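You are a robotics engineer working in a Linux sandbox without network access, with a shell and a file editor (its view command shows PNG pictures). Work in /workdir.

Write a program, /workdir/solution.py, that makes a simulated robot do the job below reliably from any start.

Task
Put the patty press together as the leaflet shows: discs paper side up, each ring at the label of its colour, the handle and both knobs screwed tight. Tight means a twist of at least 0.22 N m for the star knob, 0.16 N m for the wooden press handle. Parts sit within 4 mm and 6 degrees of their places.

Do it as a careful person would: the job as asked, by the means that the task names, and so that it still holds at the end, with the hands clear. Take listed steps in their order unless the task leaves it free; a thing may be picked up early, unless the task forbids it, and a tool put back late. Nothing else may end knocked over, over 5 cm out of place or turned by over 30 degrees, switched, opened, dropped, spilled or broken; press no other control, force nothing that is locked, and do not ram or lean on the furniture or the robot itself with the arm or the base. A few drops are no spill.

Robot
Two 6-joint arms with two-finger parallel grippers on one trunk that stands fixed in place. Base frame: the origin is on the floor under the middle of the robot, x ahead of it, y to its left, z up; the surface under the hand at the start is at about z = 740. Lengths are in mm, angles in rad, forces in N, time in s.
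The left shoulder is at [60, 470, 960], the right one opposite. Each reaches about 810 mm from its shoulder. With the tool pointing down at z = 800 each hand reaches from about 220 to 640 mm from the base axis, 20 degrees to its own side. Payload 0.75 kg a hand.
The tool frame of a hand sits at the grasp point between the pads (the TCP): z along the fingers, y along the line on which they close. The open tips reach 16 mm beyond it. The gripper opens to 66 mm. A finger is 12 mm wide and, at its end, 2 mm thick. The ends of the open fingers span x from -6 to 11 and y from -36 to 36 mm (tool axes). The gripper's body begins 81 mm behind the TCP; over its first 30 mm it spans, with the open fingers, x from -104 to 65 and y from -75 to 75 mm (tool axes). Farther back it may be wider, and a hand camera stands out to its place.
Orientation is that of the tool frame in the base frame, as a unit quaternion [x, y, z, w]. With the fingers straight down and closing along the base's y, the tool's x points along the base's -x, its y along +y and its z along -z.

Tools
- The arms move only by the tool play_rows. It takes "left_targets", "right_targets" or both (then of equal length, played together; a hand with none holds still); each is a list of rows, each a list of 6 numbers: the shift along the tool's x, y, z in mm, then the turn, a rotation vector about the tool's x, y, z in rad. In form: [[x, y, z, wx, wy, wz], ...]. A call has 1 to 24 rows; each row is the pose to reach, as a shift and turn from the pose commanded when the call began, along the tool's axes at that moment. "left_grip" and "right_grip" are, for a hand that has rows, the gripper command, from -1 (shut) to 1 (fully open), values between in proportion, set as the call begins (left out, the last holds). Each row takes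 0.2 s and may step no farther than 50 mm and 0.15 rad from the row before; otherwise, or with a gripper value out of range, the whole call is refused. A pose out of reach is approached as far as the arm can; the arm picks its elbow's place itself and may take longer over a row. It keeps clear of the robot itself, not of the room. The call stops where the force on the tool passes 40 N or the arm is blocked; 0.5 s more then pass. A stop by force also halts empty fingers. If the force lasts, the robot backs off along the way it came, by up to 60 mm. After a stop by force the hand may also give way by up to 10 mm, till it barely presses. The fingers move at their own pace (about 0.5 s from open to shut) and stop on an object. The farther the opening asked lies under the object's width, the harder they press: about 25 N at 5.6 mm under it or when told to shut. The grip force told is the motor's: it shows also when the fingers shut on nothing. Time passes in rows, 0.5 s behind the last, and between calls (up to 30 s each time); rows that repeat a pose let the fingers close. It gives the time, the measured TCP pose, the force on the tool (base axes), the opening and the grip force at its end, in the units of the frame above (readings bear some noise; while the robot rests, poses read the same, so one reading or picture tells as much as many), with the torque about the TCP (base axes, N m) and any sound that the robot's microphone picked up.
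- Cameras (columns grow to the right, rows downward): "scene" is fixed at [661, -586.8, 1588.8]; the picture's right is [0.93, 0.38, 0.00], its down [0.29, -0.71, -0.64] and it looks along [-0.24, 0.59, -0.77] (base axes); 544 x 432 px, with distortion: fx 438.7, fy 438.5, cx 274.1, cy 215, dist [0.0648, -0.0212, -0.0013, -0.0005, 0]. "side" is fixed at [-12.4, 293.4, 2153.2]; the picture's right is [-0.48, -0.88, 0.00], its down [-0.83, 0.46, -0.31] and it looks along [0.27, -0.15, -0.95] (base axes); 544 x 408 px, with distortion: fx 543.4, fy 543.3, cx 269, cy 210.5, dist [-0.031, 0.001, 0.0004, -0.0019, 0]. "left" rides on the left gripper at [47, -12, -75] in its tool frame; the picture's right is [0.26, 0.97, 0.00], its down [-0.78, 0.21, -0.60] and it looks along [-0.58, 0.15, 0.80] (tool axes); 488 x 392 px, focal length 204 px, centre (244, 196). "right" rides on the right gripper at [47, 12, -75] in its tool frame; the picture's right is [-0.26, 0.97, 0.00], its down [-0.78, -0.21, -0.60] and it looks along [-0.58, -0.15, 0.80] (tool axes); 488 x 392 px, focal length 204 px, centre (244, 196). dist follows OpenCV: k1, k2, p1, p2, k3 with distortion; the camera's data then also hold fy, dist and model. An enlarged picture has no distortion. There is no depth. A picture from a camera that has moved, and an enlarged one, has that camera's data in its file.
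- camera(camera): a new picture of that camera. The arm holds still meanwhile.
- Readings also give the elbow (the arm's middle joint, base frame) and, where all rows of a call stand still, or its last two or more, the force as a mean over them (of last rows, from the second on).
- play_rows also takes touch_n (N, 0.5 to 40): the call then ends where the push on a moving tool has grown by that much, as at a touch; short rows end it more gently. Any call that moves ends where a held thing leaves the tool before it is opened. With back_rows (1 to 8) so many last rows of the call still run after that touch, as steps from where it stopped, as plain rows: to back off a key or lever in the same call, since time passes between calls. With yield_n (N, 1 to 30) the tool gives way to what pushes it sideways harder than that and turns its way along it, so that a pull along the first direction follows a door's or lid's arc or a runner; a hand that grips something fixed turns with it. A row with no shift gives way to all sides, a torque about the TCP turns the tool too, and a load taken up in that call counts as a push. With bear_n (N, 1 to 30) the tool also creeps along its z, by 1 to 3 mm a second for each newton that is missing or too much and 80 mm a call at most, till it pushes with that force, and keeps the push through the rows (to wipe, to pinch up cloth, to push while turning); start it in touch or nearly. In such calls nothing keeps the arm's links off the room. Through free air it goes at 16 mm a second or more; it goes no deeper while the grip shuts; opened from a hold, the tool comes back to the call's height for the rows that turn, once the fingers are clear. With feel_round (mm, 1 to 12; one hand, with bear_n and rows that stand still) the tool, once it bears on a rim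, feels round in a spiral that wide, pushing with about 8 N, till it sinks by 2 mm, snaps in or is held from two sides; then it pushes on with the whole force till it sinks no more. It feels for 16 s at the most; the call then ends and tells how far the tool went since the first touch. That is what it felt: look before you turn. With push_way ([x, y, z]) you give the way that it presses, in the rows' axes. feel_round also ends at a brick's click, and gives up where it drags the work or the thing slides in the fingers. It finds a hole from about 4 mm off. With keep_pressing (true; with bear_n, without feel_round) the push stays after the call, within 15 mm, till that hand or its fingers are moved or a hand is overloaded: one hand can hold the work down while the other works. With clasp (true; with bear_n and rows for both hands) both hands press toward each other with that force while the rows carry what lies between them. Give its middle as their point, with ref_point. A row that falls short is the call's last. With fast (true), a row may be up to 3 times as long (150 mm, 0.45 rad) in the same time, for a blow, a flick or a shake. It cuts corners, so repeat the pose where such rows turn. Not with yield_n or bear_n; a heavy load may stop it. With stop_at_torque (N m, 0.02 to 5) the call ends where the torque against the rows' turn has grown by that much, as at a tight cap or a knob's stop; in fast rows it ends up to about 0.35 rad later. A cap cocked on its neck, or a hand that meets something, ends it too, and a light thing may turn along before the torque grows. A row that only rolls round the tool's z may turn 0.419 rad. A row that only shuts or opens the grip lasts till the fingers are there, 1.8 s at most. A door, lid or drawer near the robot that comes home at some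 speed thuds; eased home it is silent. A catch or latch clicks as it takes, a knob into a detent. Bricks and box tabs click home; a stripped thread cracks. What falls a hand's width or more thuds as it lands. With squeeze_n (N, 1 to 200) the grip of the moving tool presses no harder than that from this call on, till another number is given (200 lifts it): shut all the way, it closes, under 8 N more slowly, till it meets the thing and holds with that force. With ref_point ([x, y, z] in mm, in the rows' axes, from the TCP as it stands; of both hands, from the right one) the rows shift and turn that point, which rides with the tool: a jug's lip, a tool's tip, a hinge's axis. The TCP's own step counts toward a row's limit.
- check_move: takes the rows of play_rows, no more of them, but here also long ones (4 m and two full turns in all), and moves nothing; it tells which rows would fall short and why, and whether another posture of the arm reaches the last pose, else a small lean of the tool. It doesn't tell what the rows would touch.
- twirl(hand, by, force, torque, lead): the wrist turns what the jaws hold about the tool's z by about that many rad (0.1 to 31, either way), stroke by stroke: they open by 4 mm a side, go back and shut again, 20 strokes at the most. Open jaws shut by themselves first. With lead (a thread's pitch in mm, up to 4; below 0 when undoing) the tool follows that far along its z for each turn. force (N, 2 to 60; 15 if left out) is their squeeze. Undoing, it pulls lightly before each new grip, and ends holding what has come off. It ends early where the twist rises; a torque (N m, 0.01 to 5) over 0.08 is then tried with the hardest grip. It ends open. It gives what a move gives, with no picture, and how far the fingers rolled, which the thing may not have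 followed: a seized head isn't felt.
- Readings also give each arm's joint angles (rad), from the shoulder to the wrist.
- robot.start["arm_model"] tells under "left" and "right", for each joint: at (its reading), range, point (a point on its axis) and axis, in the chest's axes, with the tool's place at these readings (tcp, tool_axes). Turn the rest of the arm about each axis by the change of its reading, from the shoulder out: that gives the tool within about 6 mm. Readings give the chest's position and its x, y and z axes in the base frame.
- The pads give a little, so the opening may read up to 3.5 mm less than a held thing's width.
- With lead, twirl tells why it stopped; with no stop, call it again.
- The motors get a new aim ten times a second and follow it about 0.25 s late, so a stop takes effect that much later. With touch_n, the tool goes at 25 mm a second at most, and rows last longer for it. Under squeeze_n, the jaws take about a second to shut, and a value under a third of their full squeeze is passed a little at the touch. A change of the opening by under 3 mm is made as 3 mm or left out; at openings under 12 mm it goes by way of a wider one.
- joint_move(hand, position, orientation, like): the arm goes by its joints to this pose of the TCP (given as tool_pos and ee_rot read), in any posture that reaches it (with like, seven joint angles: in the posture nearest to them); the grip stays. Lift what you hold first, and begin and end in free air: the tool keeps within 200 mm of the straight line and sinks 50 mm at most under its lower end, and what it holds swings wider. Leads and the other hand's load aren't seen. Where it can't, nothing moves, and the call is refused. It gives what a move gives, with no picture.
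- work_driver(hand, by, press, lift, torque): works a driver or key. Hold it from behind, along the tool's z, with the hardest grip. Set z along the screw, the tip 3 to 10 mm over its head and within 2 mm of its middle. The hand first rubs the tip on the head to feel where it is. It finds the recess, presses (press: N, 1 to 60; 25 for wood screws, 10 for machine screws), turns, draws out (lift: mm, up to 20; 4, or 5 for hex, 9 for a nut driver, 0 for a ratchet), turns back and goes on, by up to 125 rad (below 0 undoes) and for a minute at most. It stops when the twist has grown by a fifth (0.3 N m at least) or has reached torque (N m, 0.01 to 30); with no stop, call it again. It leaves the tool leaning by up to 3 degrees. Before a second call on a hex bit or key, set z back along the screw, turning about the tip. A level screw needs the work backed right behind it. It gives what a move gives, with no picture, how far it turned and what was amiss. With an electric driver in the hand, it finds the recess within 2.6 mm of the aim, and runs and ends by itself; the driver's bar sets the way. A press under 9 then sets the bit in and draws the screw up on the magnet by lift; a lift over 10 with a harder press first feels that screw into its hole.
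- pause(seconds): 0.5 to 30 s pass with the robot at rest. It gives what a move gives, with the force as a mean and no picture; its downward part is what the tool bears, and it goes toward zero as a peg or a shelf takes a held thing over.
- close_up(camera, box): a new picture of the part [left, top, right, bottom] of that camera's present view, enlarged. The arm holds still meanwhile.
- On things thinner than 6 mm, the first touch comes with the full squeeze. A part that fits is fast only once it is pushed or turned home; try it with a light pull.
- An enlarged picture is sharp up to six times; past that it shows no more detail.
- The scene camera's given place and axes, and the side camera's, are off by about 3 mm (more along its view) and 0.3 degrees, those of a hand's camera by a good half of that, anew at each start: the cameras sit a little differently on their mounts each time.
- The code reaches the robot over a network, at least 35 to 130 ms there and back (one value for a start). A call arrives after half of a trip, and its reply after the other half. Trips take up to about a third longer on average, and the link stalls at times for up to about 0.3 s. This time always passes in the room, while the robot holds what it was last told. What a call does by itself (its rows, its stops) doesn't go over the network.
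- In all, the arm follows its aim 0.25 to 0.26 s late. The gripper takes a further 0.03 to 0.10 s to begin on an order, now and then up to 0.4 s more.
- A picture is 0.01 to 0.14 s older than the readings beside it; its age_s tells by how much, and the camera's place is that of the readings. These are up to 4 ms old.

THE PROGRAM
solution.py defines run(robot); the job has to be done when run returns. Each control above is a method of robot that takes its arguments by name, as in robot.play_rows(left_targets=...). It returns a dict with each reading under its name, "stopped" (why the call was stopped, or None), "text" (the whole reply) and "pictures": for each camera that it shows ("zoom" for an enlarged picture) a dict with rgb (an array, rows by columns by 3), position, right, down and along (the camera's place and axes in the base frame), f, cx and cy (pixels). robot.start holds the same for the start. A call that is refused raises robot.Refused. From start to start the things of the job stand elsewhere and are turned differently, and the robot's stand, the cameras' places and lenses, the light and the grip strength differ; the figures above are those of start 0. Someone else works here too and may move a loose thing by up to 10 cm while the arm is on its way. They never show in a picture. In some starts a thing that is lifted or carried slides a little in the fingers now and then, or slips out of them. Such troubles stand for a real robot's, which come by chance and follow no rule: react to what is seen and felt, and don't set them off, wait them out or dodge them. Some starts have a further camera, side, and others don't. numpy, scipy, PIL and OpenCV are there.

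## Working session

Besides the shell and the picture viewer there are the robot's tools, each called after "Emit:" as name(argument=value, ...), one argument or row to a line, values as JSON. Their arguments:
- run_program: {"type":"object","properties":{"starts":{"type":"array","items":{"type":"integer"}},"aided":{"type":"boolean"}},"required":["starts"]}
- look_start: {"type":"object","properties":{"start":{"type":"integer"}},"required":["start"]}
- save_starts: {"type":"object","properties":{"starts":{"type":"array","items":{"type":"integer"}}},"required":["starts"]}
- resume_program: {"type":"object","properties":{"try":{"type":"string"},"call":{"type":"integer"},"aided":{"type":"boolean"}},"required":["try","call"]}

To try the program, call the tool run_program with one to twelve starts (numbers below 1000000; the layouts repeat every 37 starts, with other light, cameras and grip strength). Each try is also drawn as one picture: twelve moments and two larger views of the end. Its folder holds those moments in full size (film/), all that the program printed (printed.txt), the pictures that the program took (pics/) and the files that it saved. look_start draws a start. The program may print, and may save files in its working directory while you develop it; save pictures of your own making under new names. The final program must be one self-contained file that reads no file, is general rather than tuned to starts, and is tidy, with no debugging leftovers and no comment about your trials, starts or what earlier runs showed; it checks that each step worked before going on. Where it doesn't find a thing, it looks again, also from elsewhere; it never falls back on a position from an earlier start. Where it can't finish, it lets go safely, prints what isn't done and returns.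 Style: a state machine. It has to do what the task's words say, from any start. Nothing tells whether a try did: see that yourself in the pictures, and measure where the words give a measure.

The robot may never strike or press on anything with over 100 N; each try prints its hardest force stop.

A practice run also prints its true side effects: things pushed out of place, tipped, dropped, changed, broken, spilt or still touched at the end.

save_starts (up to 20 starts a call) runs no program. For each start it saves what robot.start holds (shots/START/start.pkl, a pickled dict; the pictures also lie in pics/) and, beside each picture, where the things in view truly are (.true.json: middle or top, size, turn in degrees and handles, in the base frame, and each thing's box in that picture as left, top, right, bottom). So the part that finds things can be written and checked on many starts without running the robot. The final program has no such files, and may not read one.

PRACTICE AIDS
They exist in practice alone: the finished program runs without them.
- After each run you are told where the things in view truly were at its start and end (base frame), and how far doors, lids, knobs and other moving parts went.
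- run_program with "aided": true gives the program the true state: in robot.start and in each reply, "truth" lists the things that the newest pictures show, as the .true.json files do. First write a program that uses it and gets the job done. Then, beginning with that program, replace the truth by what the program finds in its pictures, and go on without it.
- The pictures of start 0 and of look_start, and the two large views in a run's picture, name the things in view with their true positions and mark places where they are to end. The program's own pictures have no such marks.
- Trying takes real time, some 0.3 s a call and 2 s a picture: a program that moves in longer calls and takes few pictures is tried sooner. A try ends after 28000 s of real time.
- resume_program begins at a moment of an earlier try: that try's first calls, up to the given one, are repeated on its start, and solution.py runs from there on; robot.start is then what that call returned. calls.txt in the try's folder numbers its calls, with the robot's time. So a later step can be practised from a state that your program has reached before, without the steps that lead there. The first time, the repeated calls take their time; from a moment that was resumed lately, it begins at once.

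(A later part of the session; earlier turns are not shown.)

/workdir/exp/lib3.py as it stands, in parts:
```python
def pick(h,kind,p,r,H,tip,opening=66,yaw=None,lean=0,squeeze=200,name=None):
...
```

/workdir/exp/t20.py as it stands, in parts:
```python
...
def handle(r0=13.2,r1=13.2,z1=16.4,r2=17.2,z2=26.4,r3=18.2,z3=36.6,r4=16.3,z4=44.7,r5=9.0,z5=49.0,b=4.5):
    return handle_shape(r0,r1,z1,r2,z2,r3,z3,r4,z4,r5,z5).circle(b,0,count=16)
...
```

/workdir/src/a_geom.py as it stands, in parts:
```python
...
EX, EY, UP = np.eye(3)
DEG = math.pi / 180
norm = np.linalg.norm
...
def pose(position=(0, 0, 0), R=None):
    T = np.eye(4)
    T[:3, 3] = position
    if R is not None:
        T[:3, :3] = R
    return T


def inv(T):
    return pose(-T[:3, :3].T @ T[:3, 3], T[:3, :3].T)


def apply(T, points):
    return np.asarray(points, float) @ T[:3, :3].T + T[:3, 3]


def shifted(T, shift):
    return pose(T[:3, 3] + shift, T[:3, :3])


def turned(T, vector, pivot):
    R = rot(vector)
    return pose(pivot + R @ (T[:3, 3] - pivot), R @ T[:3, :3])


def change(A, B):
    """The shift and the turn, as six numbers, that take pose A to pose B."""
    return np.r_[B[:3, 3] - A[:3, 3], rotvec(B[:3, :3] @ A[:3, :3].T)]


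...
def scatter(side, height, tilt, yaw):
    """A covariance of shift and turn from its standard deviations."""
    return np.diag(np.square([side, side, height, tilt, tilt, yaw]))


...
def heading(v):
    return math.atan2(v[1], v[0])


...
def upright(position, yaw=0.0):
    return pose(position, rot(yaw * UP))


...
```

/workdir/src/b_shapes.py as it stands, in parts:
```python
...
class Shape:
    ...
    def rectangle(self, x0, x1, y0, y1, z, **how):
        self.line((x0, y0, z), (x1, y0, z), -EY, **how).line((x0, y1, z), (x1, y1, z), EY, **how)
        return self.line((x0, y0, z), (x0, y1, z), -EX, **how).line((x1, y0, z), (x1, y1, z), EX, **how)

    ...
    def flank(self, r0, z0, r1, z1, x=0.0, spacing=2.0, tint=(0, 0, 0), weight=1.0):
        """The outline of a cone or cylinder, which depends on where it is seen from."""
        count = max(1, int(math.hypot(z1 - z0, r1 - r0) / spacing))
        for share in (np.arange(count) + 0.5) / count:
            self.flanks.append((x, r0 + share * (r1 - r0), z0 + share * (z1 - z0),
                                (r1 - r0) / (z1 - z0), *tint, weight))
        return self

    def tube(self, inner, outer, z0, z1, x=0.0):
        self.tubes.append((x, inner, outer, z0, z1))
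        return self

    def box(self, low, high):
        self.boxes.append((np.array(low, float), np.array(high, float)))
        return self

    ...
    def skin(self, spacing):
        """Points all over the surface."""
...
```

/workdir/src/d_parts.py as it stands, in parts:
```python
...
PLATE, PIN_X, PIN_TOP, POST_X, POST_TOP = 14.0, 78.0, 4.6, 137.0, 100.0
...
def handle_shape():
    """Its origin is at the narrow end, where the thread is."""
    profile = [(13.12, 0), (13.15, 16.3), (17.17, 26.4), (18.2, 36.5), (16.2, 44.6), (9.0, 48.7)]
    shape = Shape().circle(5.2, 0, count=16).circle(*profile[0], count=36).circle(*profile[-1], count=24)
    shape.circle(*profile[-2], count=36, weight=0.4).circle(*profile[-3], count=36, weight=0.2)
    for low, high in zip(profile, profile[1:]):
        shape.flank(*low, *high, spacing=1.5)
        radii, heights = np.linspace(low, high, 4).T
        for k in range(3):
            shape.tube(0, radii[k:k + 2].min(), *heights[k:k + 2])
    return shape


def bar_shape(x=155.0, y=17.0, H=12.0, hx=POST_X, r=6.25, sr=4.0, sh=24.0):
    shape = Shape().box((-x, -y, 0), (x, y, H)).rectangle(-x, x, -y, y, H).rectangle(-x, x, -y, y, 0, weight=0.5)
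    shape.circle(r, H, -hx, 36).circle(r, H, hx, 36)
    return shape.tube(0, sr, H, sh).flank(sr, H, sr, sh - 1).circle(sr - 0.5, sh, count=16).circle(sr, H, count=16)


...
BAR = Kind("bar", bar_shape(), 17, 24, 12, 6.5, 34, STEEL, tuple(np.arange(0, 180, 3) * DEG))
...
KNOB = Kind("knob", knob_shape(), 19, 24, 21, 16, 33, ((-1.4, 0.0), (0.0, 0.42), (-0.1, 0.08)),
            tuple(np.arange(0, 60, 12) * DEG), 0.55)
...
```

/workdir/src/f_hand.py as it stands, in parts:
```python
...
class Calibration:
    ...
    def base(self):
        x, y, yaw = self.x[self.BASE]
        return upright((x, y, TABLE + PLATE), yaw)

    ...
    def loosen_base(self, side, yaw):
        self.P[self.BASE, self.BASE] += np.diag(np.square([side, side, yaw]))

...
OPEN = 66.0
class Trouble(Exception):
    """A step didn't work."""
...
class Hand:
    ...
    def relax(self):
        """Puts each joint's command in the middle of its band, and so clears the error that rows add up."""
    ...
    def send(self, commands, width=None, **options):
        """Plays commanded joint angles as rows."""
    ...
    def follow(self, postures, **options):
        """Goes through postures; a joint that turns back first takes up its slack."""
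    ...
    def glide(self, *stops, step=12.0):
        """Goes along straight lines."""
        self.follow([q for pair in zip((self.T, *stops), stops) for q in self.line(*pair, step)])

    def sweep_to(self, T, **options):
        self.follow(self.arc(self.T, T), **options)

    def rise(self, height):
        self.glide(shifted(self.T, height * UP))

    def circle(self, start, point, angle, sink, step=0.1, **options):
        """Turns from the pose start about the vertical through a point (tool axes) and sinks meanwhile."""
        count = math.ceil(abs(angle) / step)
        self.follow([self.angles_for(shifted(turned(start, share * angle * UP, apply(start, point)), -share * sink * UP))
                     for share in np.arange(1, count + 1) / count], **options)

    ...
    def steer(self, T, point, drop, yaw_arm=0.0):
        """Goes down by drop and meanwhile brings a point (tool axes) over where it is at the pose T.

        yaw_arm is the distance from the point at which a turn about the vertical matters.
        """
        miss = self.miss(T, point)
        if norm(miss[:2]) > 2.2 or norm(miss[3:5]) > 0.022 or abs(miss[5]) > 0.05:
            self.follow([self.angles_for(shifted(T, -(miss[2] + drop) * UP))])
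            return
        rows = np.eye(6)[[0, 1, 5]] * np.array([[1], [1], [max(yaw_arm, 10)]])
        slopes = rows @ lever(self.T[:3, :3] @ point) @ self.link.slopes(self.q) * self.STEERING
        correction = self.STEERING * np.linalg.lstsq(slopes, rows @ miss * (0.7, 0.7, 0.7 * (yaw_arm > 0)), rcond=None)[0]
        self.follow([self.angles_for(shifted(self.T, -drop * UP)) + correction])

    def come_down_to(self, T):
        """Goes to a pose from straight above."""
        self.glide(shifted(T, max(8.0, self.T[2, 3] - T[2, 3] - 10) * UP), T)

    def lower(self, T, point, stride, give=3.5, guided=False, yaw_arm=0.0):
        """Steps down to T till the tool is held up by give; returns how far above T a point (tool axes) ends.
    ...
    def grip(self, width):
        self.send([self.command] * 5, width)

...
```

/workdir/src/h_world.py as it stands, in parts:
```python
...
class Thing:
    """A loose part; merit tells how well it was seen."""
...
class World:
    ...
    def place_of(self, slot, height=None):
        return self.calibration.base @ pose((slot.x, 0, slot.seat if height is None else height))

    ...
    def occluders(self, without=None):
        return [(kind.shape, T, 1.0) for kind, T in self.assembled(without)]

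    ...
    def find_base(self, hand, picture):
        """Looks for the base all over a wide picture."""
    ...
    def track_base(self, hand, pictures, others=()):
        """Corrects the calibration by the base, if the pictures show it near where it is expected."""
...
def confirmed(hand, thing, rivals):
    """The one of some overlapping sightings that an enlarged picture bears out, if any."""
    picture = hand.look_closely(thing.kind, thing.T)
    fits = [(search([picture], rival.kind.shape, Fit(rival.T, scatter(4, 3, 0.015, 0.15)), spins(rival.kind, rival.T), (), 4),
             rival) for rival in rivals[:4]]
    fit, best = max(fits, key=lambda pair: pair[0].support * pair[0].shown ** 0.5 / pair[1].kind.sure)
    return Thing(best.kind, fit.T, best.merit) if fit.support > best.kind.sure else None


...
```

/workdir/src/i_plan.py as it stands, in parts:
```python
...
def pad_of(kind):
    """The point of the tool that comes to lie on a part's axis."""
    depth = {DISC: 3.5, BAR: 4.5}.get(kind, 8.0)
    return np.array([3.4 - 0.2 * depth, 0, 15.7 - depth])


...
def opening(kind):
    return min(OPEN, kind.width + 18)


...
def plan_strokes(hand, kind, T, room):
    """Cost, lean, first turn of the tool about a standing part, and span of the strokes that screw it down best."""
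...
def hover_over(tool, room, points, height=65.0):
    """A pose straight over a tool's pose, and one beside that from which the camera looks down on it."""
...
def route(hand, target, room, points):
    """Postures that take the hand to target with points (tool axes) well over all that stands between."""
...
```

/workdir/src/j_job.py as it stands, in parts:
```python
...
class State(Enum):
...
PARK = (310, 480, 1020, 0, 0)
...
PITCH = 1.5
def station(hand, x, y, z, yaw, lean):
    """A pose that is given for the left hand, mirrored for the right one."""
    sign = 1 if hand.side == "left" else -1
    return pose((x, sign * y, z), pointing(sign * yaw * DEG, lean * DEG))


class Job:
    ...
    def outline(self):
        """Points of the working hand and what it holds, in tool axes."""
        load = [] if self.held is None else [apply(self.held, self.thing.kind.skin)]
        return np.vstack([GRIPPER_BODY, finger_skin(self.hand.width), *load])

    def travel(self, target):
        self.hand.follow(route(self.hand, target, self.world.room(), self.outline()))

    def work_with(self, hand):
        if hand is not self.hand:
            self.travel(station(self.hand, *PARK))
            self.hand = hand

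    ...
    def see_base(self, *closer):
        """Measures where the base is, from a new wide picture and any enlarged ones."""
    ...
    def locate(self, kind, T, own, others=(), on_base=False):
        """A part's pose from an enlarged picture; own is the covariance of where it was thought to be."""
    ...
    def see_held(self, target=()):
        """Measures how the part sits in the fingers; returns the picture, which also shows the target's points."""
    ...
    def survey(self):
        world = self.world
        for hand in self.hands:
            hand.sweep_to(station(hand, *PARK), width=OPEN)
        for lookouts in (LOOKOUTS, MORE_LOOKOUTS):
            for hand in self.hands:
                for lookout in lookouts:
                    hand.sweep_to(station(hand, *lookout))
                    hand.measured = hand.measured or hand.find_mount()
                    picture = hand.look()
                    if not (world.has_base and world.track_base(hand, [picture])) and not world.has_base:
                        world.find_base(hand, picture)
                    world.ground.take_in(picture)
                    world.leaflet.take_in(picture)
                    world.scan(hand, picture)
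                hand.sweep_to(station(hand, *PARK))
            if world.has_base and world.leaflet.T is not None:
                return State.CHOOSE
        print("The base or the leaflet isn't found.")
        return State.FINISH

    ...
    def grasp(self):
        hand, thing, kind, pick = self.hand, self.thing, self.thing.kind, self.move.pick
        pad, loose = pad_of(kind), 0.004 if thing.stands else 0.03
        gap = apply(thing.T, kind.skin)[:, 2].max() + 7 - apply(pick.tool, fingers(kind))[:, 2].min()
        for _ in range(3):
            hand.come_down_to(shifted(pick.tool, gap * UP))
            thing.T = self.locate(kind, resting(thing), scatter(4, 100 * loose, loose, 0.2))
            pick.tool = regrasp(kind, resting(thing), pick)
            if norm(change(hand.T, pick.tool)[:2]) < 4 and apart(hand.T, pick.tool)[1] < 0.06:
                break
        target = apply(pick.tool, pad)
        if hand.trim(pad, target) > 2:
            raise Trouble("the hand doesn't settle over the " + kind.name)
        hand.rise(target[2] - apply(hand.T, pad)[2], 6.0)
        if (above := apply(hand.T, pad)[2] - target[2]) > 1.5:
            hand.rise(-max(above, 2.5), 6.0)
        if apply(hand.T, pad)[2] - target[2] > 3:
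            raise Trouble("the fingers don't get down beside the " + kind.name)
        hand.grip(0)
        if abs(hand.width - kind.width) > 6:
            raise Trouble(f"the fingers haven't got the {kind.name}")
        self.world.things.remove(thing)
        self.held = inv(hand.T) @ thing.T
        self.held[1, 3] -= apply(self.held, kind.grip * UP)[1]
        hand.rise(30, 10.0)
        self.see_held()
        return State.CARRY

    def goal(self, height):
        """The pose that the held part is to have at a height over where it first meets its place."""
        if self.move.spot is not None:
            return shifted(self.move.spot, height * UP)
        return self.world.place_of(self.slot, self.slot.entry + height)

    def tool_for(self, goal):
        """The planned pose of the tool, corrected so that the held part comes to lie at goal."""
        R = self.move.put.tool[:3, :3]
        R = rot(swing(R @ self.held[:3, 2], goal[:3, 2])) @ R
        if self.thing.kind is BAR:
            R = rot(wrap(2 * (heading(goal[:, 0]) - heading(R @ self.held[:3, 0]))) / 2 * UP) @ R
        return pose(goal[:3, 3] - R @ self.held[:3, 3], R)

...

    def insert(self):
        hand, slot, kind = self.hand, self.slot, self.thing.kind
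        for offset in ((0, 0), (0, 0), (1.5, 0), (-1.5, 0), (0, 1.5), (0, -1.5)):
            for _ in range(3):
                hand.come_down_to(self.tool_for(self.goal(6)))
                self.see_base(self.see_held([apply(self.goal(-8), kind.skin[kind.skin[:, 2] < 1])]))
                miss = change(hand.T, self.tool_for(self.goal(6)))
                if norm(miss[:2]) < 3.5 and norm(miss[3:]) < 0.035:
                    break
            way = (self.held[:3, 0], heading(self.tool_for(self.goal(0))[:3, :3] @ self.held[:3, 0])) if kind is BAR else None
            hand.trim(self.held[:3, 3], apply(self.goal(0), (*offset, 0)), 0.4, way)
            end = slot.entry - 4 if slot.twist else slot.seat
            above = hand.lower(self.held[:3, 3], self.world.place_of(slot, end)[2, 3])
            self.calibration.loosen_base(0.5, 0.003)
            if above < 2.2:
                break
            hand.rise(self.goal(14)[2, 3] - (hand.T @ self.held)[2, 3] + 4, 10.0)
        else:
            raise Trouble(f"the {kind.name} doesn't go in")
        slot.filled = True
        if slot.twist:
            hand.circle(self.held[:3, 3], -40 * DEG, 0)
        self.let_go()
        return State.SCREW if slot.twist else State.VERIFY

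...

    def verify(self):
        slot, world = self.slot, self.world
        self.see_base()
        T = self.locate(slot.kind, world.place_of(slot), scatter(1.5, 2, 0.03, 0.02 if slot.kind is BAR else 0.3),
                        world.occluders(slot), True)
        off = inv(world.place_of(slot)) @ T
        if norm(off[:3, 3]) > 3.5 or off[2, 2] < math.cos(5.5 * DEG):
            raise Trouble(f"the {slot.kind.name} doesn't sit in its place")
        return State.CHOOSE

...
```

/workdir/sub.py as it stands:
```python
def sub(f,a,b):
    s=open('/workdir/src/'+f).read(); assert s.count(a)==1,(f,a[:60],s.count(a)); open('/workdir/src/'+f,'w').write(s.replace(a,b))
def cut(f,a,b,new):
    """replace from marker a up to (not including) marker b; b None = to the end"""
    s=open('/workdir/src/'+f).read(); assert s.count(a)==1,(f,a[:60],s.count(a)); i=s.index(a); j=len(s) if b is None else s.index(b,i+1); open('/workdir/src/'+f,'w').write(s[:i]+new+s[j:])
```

```bash
cd /workdir && cp src/j_job.py tmp/j_job_old.py && cat sub.py && cat > tmp/ed.py <<'E'
from sub import *
sub('j_job','''        self.hand.follow(route(self.hand, target, self.world.room(), self.outline()))
''','''        self.hand.follow(route(self.hand, target, self.world.room(), self.outline()))
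        self.hand.relax()
''')
sub('j_job','''            hand.sweep_to(station(hand, *PARK), width=OPEN)
''','''            hand.relax()
            hand.sweep_to(station(hand, *PARK), width=OPEN)
''')
sub('j_job','''                    if not (world.has_base and world.track_base(hand, [picture])) and not world.has_base:
                        world.find_base(hand, picture)
''','''                    if world.has_base:
                        world.track_base(hand, [picture])
                    else:
                        world.find_base(hand, picture)
''')
sub('j_job','''                hand.sweep_to(station(hand, *PARK))
            if world''','''                hand.sweep_to(station(hand, *PARK))
                hand.relax()
            if world''')
cut('j_job','''            if norm(change(hand.T, pick.tool)[:2]) < 4''','''    def goal(self, height):''','''            miss = hand.miss(pick.tool, pad)
            if norm(miss[:2]) < 4 and norm(miss[3:]) < 0.06:
                break
        if hand.lower(pick.tool, pad, 4.0) > 3:
            raise Trouble("the fingers don't get down beside the " + kind.name)
        self.take_hold(kind)
        self.world.things.remove(thing)
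        self.held = inv(hand.T) @ thing.T
        self.held[1, 3] -= apply(self.held, kind.grip * UP)[1]
        hand.rise(32)
        self.see_held()
        return State.CARRY

    def take_hold(self, kind):
        self.hand.grip(0)
        self.hand.relax()
        if abs(self.hand.width - kind.width) > 7:
            raise Trouble(f"the fingers haven't got the {kind.name}")

''')
cut('j_job','''    def insert(self):''','''    def verify(self):''','''    def line_up(self, height):
        """Brings the held part to a height over its place and measures both from there."""
        hand, kind = self.hand, self.thing.kind
        for _ in range(3):
            hand.come_down_to(self.tool_for(self.goal(height)))
            self.see_base(self.see_held([apply(self.goal(-8), kind.skin[kind.skin[:, 2] < 1])]))
            miss = hand.miss(self.tool_for(self.goal(height)), self.held[:3, 3])
            if norm(miss[:2]) < 4 and norm(miss[3:]) < 0.05:
                return

    def insert(self):
        hand, slot, kind = self.hand, self.slot, self.thing.kind
        depth = 4 if slot.twist else slot.entry - slot.seat
        for offset in ((0, 0), (0, 0), (1.2, 0), (-1.2, 0), (0, 1.2), (0, -1.2)):
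            self.line_up(10)
            foot, mouth = self.held[:3, 3], self.goal(-min(depth, 5)) @ pose((*offset, 0))
            above = hand.lower(self.tool_for(mouth), foot, 2.0, yaw_arm=POST_X * (kind is BAR))
            if above < 2.2 and depth > 5:
                above = hand.lower(self.tool_for(self.goal(-depth)), foot, min(10.0, depth / 4), 6.0, guided=True)
            self.calibration.loosen_base(0.5, 0.003)
            hand.relax()
            if above < 2.2:
                break
            hand.rise(self.goal(18)[2, 3] - (hand.T @ self.held)[2, 3])
        else:
            raise Trouble(f"the {kind.name} doesn't go in")
        slot.filled = True
        if slot.twist:
            hand.circle(hand.T, foot, -40 * DEG, 1.5)
            hand.relax()
        self.let_go()
        return State.SCREW if slot.twist else State.VERIFY

    def set_down(self):
        hand, thing = self.hand, self.thing
        hand.come_down_to(self.tool_for(self.goal(8)))
        hand.lower(self.tool_for(self.goal(-1)), self.held[:3, 3], 2.5)
        hand.relax()
        thing.T = hand.T @ self.held
        self.world.things.append(thing)
        self.let_go()
        return State.CHOOSE

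    def let_go(self):
        """Opens the fingers and goes up to where the camera looks down on the part."""
        hand = self.hand
        hand.grip(min(OPEN, hand.width + 13))
        self.held = None
        hand.glide(*hover_over(hand.T, self.world.room(), self.outline()))

    def screw(self):
        slot, kind, world = self.slot, self.slot.kind, self.world
        room, pad = world.room(), pad_of(kind)
        plans = [(plan_strokes(hand, kind, world.place_of(slot), room), hand) for hand in self.hands]
        (_, lean, first, widest), hand = min(plans, key=lambda plan: plan[0][0] + (plan[1] is not self.hand))
        if lean is None:
            raise Trouble(f"no hand can turn the {kind.name}")
        self.work_with(hand)
        hand.grip(opening(kind))
        T = world.place_of(slot, slot.entry - 4)
        self.travel(hover_over(upright(T[:3, 3], first) @ grasp(kind, lean), room, self.outline(), 45)[1])
        stops, at = 0, None
        for _ in range(math.ceil(14 * 2 * math.pi / widest)):
            self.see_base()
            T = self.locate(kind, T, scatter(0.5, 4 if at is None else 1.5, 0.01, 0.3), world.occluders(slot), True)
            height = T[2, 3] - world.calibration.base[2, 3]
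            start, span = first, widest
            if kind is KNOB:
                back = (first - heading(T[:, 0]) + 8 * DEG) % (60 * DEG) - 8 * DEG
                start, span = first - back, widest - back
            tool = upright(world.place_of(slot, height)[:3, 3], start) @ grasp(kind, lean)
            if at is None:
                hand.come_down_to(shifted(tool, 6 * UP))
            else:
                back = (start - at + 0.5) % (2 * math.pi) - 0.5
                hand.circle(turned(tool, -back * UP, apply(tool, pad)), pad, back, -5, 0.12)
            hand.lower(tool, pad, 2.0)
            self.take_hold(kind)
            begin = hand.T
            try:
                hand.circle(begin, pad, -span, 1.5 + PITCH * span / (2 * math.pi), 0.04 if height < slot.seat + 2.5 else 0.1,
                            stop_at_torque=slot.twist)
                hand.relax()
                stops = 0
            except Stopped:
                stops += 1
            turn = (heading(begin[:, 1]) - heading(hand.T[:, 1]) + 0.3) % (2 * math.pi) - 0.3
            self.calibration.loosen_base(0.5, 0.003)
            if stops == 2:
                slot.tight = True
                self.let_go()
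                return State.VERIFY
            hand.grip(opening(kind))
            at, T = start - turn, T @ upright((0, 0, -PITCH * turn / (2 * math.pi)), -turn)
        raise Trouble(f"the {kind.name} doesn't get tight")

''')
sub('f_hand','self.send([self.command] * 5, width)','self.send([self.command] * 4, width)')
sub('f_hand','(0.7, 0.7, 0.7 * (yaw_arm > 0))','(0.6, 0.6, 0.6 * (yaw_arm > 0))')
sub('d_parts','def bar_shape(x=155.0, y=17.0, H=12.0, hx=POST_X, r=6.25, sr=4.0, sh=24.0):\n    shape = Shape().box((-x, -y, 0), (x, y, H)).rectangle(-x, x, -y, y, H).rectangle(-x, x, -y, y, 0, weight=0.5)\n    shape.circle(r, H, -hx, 36).circle(r, H, hx, 36)\n    return shape.tube(0, sr, H, sh).flank(sr, H, sr, sh - 1).circle(sr - 0.5, sh, count=16).circle(sr, H, count=16)',
'''def bar_shape():
    """It has a hole for each post, and a stud for the handle."""
    shape = Shape().box((-155, -17, 0), (155, 17, 12)).circle(6.25, 12, -POST_X, 36).circle(6.25, 12, POST_X, 36)
    shape.rectangle(-155, 155, -17, 17, 12).rectangle(-155, 155, -17, 17, 0, weight=0.5)
    return shape.tube(0, 4, 12, 24).flank(4, 12, 4, 23).circle(3.5, 24, count=16).circle(4, 12, count=16)''')
sub('d_parts','.circle(*profile[-1], count=24)','.circle(*profile[-1], count=24, weight=0.15)')
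sub('h_world','''    return Thing(best.kind, fit.T, best.merit) if fit.support > best.kind.sure else None''','''    return Thing(best.kind, fit.T, best.merit) if fit.support > (0.85 if best.kind is BAR else best.kind.sure) else None''')
E
./py tmp/ed.py && ./mk spy && ls runs | tail -5
```

```text
def sub(f,a,b):
    s=open('/workdir/src/'+f).read(); assert s.count(a)==1,(f,a[:60],s.count(a)); open('/workdir/src/'+f,'w').write(s.replace(a,b))
def cut(f,a,b,new):
    """replace from marker a up to (not including) marker b; b None = to the end"""
    s=open('/workdir/src/'+f).read(); assert s.count(a)==1,(f,a[:60],s.count(a)); i=s.index(a); j=len(s) if b is None else s.index(b,i+1); open('/workdir/src/'+f,'w').write(s[:i]+new+s[j:])Traceback (most recent call last):
  File "/workdir/tmp/ed.py", line 2, in <module>
    sub('j_job','''        self.hand.follow(route(self.hand, target, self.world.room(), self.outline()))
    ~~~^^^^^^^^^^^^^^^^^^^^^^^^^^^^^^^^^^^^^^^^^^^^^^^^^^^^^^^^^^^^^^^^^^^^^^^^^^^^^^^^^^^^^^^^^^^^^^^^^
    ''','''        self.hand.follow(route(self.hand, target, self.world.room(), self.outline()))
    ^^^^^^^^^^^^^^^^^^^^^^^^^^^^^^^^^^^^^^^^^^^^^^^^^^^^^^^^^^^^^^^^^^^^^^^^^^^^^^^^^^^^^^^^^^^^
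            self.hand.relax()
            ^^^^^^^^^^^^^^^^^
    ''')
    ^^^^
  File "/workdir/sub.py", line 2, in sub
    s=open('/workdir/src/'+f).read(); assert s.count(a)==1,(f,a[:60],s.count(a)); open('/workdir/src/'+f,'w').write(s.replace(a,b))
      ~~~~^^^^^^^^^^^^^^^^^^^
FileNotFoundError: [Errno 2] No such file or directory: '/workdir/src/j_job'
```

```bash
cd /workdir && sed -i "s#^def sub(f,a,b):#def sub(f,a,b):\n    f=f if f.endswith('.py') else f+'.py'#; s#^    \"\"\"replace from.*#    f=f if f.endswith('.py') else f+'.py'#" sub.py && ./py tmp/ed.py && ./mk spy && ls runs | tail -5
```

```text
018_start0
018_start1
019_start0
020_start0
021_start0
```

Emit:
run_program(
  starts=[0,1,2,3,7,8],
  aided=true,
)

```text
start 0: the program ran to its end; ended at 809 s after 564 calls; force stops 0; side effects: none; picture: runs/022_start0/film.png
truly, at the start (base frame, mm): patty press base middle [478.0, -7.0, 797.0], turned -85.0 degrees; lifter disc middle [325.0, 203.0, 744.0], turned -91.0 degrees; red mould ring middle [529.0, 443.0, 753.0], turned 151.0 degrees; press follower middle [515.0, 260.0, 758.0], turned 180.0 degrees; lifter disc middle [315.0, 286.0, 744.0], turned 29.0 degrees; yellow mould ring middle [403.0, 228.0, 753.0], turned 83.0 degrees; press follower middle [648.0, 298.0, 758.0], turned -125.0 degrees; lifter disc middle [338.0, 406.0, 744.0], turned 63.0 degrees; green mould ring middle [529.0, 334.0, 753.0], turned -94.0 degrees; press follower middle [628.0, 393.0, 758.0], turned 13.0 degrees; press bar middle [329.0, 2.0, 752.0], turned -89.0 degrees; stop sleeve middle [382.0, -221.0, 763.0], turned -53.0 degrees; press spring middle [507.0, -224.0, 755.0], turned 157.0 degrees; stop sleeve middle [383.0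, -112.0, 763.0], turned 24.0 degrees; press spring middle [274.0, -159.0, 755.0], turned 51.0 degrees; star knob middle [317.0, -226.0, 752.0], turned -45.0 degrees
truly, at the end (base frame, mm): patty press base middle [478.0, -7.0, 797.0], turned -85.0 degrees; lifter disc middle [486.0, -6.0, 758.0], turned 163.0 degrees; red mould ring middle [479.0, 71.0, 767.0], turned -2.0 degrees; press follower middle [479.0, 70.0, 781.0], turned -16.0 degrees; lifter disc middle [494.0, -84.0, 758.0], turned -106.0 degrees; yellow mould ring middle [487.0, -7.0, 767.0], turned -22.0 degrees; press follower middle [495.0, -86.0, 781.0], turned -95.0 degrees; lifter disc middle [479.0, 72.0, 758.0], turned -71.0 degrees; green mould ring middle [494.0, -85.0, 767.0], turned -19.0 degrees; press follower middle [488.0, -7.0, 781.0], turned -62.0 degrees; press bar middle [329.0, 2.0, 752.0], turned -89.0 degrees; stop sleeve middle [499.0, -143.0, 777.0], turned -22.0 degrees; press spring middle [507.0, -224.0, 755.0], turned 157.0 degrees; stop sleeve middle [474.0, 130.0, 777.0], turned 9.0 degrees; press spring middle [274.0, -159.0, 755.0], turned 51.0 degrees; star knob middle [317.0, -226.0, 752.0], turned -45.0 degrees
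search (bar): there is no clear way for the right hand
Not done: bar
calls 564 cpu 85 done 11

start 1: the program ran to its end; ended at 392 s after 286 calls; force stops 0; side effects: none; picture: runs/022_start1/film.png
truly, at the start (base frame, mm): patty press base middle [433.0, -48.0, 797.0], turned -89.0 degrees; lifter disc middle [304.0, 190.0, 744.0], turned -111.0 degrees; red mould ring middle [603.0, 313.0, 753.0], turned -167.0 degrees; press follower middle [635.0, 199.0, 758.0], turned 55.0 degrees; lifter disc middle [295.0, 278.0, 744.0], turned -64.0 degrees; yellow mould ring middle [428.0, 179.0, 753.0], turned -92.0 degrees; press follower middle [471.0, 264.0, 758.0], turned -177.0 degrees; lifter disc middle [314.0, 358.0, 744.0], turned -96.0 degrees; green mould ring middle [390.0, 297.0, 753.0], turned -85.0 degrees; press follower middle [504.0, 187.0, 758.0], turned 179.0 degrees; press bar middle [290.0, -50.0, 752.0], turned -90.0 degrees; stop sleeve middle [399.0, -288.0, 763.0], turned -157.0 degrees; press spring middle [661.0, -403.0, 755.0], turned -9.0 degrees; stop sleeve middle [457.0, -285.0, 763.0], turned -16.0 degrees; press spring middle [344.0, -95.0, 755.0], turned -146.0 degrees; star knob middle [321.0, -296.0, 752.0], turned -75.0 degrees
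truly, at the end (base frame, mm): patty press base middle [433.0, -48.0, 797.0], turned -89.0 degrees; lifter disc middle [439.0, 30.0, 758.0], turned 158.0 degrees; red mould ring middle [439.0, 29.0, 767.0], turned -76.0 degrees; press follower middle [635.0, 199.0, 758.0], turned 55.0 degrees; lifter disc middle [443.0, -125.0, 758.0], turned 146.0 degrees; yellow mould ring middle [439.0, -47.0, 767.0], turned -47.0 degrees; press follower middle [471.0, 264.0, 758.0], turned -177.0 degrees; lifter disc middle [440.0, -47.0, 758.0], turned 129.0 degrees; green mould ring middle [329.0, 258.0, 753.0], turned -85.0 degrees; press follower middle [504.0, 187.0, 758.0], turned 179.0 degrees; press bar middle [290.0, -50.0, 752.0], turned -90.0 degrees; stop sleeve middle [399.0, -288.0, 763.0], turned -157.0 degrees; press spring middle [661.0, -403.0, 755.0], turned -9.0 degrees; stop sleeve middle [457.0, -285.0, 763.0], turned -16.0 degrees; press spring middle [344.0, -95.0, 755.0], turned -146.0 degrees; star knob middle [321.0, -296.0, 752.0], turned -75.0 degrees
grasp (green ring): the green ring isn't seen where it should be
Not done: green ring
calls 286 cpu 47 done 5

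start 2: the program ran to its end; ended at 186 s after 124 calls; force stops 0; side effects: none; picture: runs/022_start2/film.png
truly, at the start (base frame, mm): patty press base middle [509.0, -43.0, 797.0], turned -94.0 degrees; lifter disc middle [269.0, 218.0, 744.0], turned -54.0 degrees; red mould ring middle [446.0, 358.0, 753.0], turned -102.0 degrees; press follower middle [581.0, 201.0, 758.0], turned 179.0 degrees; lifter disc middle [369.0, 211.0, 744.0], turned -86.0 degrees; yellow mould ring middle [445.0, 175.0, 753.0], turned -90.0 degrees; press follower middle [681.0, 214.0, 758.0], turned -85.0 degrees; lifter disc middle [346.0, 339.0, 744.0], turned -106.0 degrees; green mould ring middle [462.0, 254.0, 753.0], turned -83.0 degrees; press follower middle [541.0, 319.0, 758.0], turned -80.0 degrees; press bar middle [331.0, 2.0, 752.0], turned -90.0 degrees; stop sleeve middle [341.0, -203.0, 763.0], turned -101.0 degrees; press spring middle [447.0, -451.0, 755.0], turned -82.0 degrees; stop sleeve middle [419.0, -276.0, 763.0], turned -175.0 degrees; press spring middle [469.0, -254.0, 755.0], turned -177.0 degrees; star knob middle [409.0, -206.0, 752.0], turned -99.0 degrees
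truly, at the end (base frame, mm): patty press base middle [509.0, -43.0, 797.0], turned -94.0 degrees; lifter disc middle [523.0, 34.0, 758.0], turned -174.0 degrees; red mould ring middle [446.0, 358.0, 753.0], turned -102.0 degrees; press follower middle [581.0, 201.0, 758.0], turned 179.0 degrees; lifter disc middle [517.0, -43.0, 758.0], turned -161.0 degrees; yellow mould ring middle [445.0, 175.0, 753.0], turned -90.0 degrees; press follower middle [681.0, 214.0, 758.0], turned -85.0 degrees; lifter disc middle [331.0, 264.0, 744.0], turned -105.0 degrees; green mould ring middle [462.0, 254.0, 753.0], turned -83.0 degrees; press follower middle [541.0, 319.0, 758.0], turned -80.0 degrees; press bar middle [331.0, 2.0, 752.0], turned -90.0 degrees; stop sleeve middle [341.0, -203.0, 763.0], turned -101.0 degrees; press spring middle [447.0, -451.0, 755.0], turned -82.0 degrees; stop sleeve middle [419.0, -276.0, 763.0], turned -175.0 degrees; press spring middle [469.0, -254.0, 755.0], turned -177.0 degrees; star knob middle [409.0, -206.0, 752.0], turned -99.0 degrees
grasp (disc at the green label): the disc isn't seen where it should be
Not done: disc at the green label
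calls 124 cpu 34 done 2

start 3: the program ran to its end; ended at 359 s after 271 calls; force stops 0; side effects: press ring2 is still touched; picture: runs/022_start3/film.png
truly, at the start (base frame, mm): patty press base middle [550.0, 35.0, 797.0], turned -98.0 degrees; lifter disc middle [449.0, 282.0, 744.0], turned -86.0 degrees; red mould ring middle [620.0, 463.0, 753.0], turned 90.0 degrees; press follower middle [785.0, 324.0, 758.0], turned -176.0 degrees; lifter disc middle [427.0, 373.0, 744.0], turned -95.0 degrees; yellow mould ring middle [569.0, 267.0, 753.0], turned -68.0 degrees; press follower middle [633.0, 378.0, 758.0], turned 45.0 degrees; lifter disc middle [426.0, 458.0, 744.0], turned 66.0 degrees; green mould ring middle [541.0, 365.0, 753.0], turned -115.0 degrees; press follower middle [720.0, 415.0, 758.0], turned -35.0 degrees; press bar middle [440.0, 50.0, 752.0], turned -90.0 degrees; stop sleeve middle [560.0, -276.0, 763.0], turned 68.0 degrees; press spring middle [387.0, -112.0, 755.0], turned -100.0 degrees; stop sleeve middle [614.0, -249.0, 763.0], turned -176.0 degrees; press spring middle [669.0, -255.0, 755.0], turned -149.0 degrees; star knob middle [436.0, -156.0, 752.0], turned -99.0 degrees
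truly, at the end (base frame, mm): patty press base middle [550.0, 35.0, 797.0], turned -98.0 degrees; lifter disc middle [558.0, 34.0, 758.0], turned -26.0 degrees; red mould ring middle [569.0, 112.0, 767.0], turned 135.0 degrees; press follower middle [785.0, 324.0, 758.0], turned -176.0 degrees; lifter disc middle [547.0, -44.0, 758.0], turned 130.0 degrees; yellow mould ring middle [559.0, 35.0, 767.0], turned -68.0 degrees; press follower middle [633.0, 378.0, 758.0], turned 45.0 degrees; lifter disc middle [570.0, 112.0, 758.0], turned -129.0 degrees; green mould ring middle [545.0, -46.0, 854.0], turned -85.0 degrees; press follower middle [720.0, 415.0, 758.0], turned -35.0 degrees; press bar middle [440.0, 50.0, 752.0], turned -90.0 degrees; stop sleeve middle [560.0, -276.0, 763.0], turned 68.0 degrees; press spring middle [387.0, -112.0, 755.0], turned -100.0 degrees; stop sleeve middle [614.0, -249.0, 763.0], turned -176.0 degrees; press spring middle [669.0, -255.0, 755.0], turned -149.0 degrees; star knob middle [436.0, -156.0, 752.0], turned -99.0 degrees
carry (green ring): the base isn't seen
Not done: green ring
calls 271 cpu 49 done 5

start 7: the program ran to its end; ended at 424 s after 325 calls; force stops 0; side effects: none; picture: runs/022_start7/film.png
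truly, at the start (base frame, mm): patty press base middle [445.0, -11.0, 797.0], turned -90.0 degrees; lifter disc middle [373.0, 199.0, 744.0], turned 79.0 degrees; red mould ring middle [531.0, 353.0, 753.0], turned -113.0 degrees; press follower middle [538.0, 237.0, 758.0], turned -81.0 degrees; lifter disc middle [322.0, 296.0, 744.0], turned -169.0 degrees; yellow mould ring middle [451.0, 221.0, 753.0], turned -100.0 degrees; press follower middle [679.0, 302.0, 758.0], turned 154.0 degrees; lifter disc middle [365.0, 381.0, 744.0], turned 117.0 degrees; green mould ring middle [445.0, 322.0, 753.0], turned -87.0 degrees; press follower middle [708.0, 397.0, 758.0], turned 140.0 degrees; press bar middle [300.0, 32.0, 752.0], turned -94.0 degrees; stop sleeve middle [559.0, 57.0, 763.0], turned -105.0 degrees; press spring middle [421.0, -332.0, 755.0], turned -106.0 degrees; stop sleeve middle [291.0, -319.0, 763.0], turned -177.0 degrees; press spring middle [542.0, -393.0, 755.0], turned 163.0 degrees; star knob middle [365.0, -265.0, 752.0], turned -77.0 degrees
truly, at the end (base frame, mm): patty press base middle [445.0, -11.0, 797.0], turned -90.0 degrees; lifter disc middle [453.0, 66.0, 758.0], turned 123.0 degrees; red mould ring middle [453.0, 66.0, 767.0], turned -23.0 degrees; press follower middle [538.0, 237.0, 758.0], turned -81.0 degrees; lifter disc middle [453.0, -11.0, 758.0], turned 100.0 degrees; yellow mould ring middle [453.0, -11.0, 767.0], turned -101.0 degrees; press follower middle [679.0, 302.0, 758.0], turned 154.0 degrees; lifter disc middle [454.0, -89.0, 758.0], turned 177.0 degrees; green mould ring middle [453.0, -88.0, 767.0], turned 34.0 degrees; press follower middle [708.0, 397.0, 758.0], turned 140.0 degrees; press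 bar middle [300.0, 32.0, 752.0], turned -94.0 degrees; stop sleeve middle [559.0, 57.0, 763.0], turned -105.0 degrees; press spring middle [421.0, -332.0, 755.0], turned -106.0 degrees; stop sleeve middle [291.0, -319.0, 763.0], turned -177.0 degrees; press spring middle [542.0, -393.0, 755.0], turned 163.0 degrees; star knob middle [365.0, -265.0, 752.0], turned -77.0 degrees
grasp (follower at the red label): the fingers don't get down beside the follower
Not done: follower at the red label
calls 325 cpu 54 done 6

start 8: the program ran to its end; ended at 269 s after 184 calls; force stops 0; side effects: none; picture: runs/022_start8/film.png
truly, at the start (base frame, mm): patty press base middle [456.0, -97.0, 797.0], turned 80.0 degrees; lifter disc middle [403.0, 131.0, 744.0], turned -64.0 degrees; red mould ring middle [396.0, 309.0, 753.0], turned 138.0 degrees; press follower middle [688.0, 338.0, 758.0], turned 97.0 degrees; lifter disc middle [361.0, 213.0, 744.0], turned -90.0 degrees; yellow mould ring middle [488.0, 128.0, 753.0], turned -78.0 degrees; press follower middle [528.0, 237.0, 758.0], turned -96.0 degrees; lifter disc middle [288.0, 303.0, 744.0], turned 105.0 degrees; green mould ring middle [445.0, 215.0, 753.0], turned -90.0 degrees; press follower middle [639.0, 253.0, 758.0], turned -152.0 degrees; press bar middle [311.0, -74.0, 752.0], turned -95.0 degrees; stop sleeve middle [636.0, -357.0, 763.0], turned 138.0 degrees; press spring middle [399.0, -507.0, 755.0], turned 56.0 degrees; stop sleeve middle [476.0, -405.0, 763.0], turned 35.0 degrees; press spring middle [294.0, -288.0, 755.0], turned -116.0 degrees; star knob middle [364.0, -363.0, 752.0], turned 180.0 degrees
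truly, at the end (base frame, mm): patty press base middle [456.0, -97.0, 797.0], turned 80.0 degrees; lifter disc middle [435.0, -172.0, 758.0], turned -171.0 degrees; red mould ring middle [374.0, -11.0, 753.0], turned -162.0 degrees; press follower middle [688.0, 338.0, 758.0], turned 97.0 degrees; lifter disc middle [449.0, -95.0, 758.0], turned 165.0 degrees; yellow mould ring middle [488.0, 128.0, 753.0], turned -78.0 degrees; press follower middle [528.0, 237.0, 758.0], turned -96.0 degrees; lifter disc middle [463.0, -18.0, 758.0], turned -15.0 degrees; green mould ring middle [445.0, 215.0, 753.0], turned -90.0 degrees; press follower middle [639.0, 253.0, 758.0], turned -152.0 degrees; press bar middle [311.0, -74.0, 752.0], turned -95.0 degrees; stop sleeve middle [636.0, -357.0, 763.0], turned 138.0 degrees; press spring middle [399.0, -507.0, 755.0], turned 56.0 degrees; stop sleeve middle [476.0, -405.0, 763.0], turned 35.0 degrees; press spring middle [294.0, -288.0, 755.0], turned -116.0 degrees; star knob middle [364.0, -363.0, 752.0], turned 180.0 degrees
approach (red ring): there is no clear way for the left hand
Not done: red ring
calls 184 cpu 43 done 3
```

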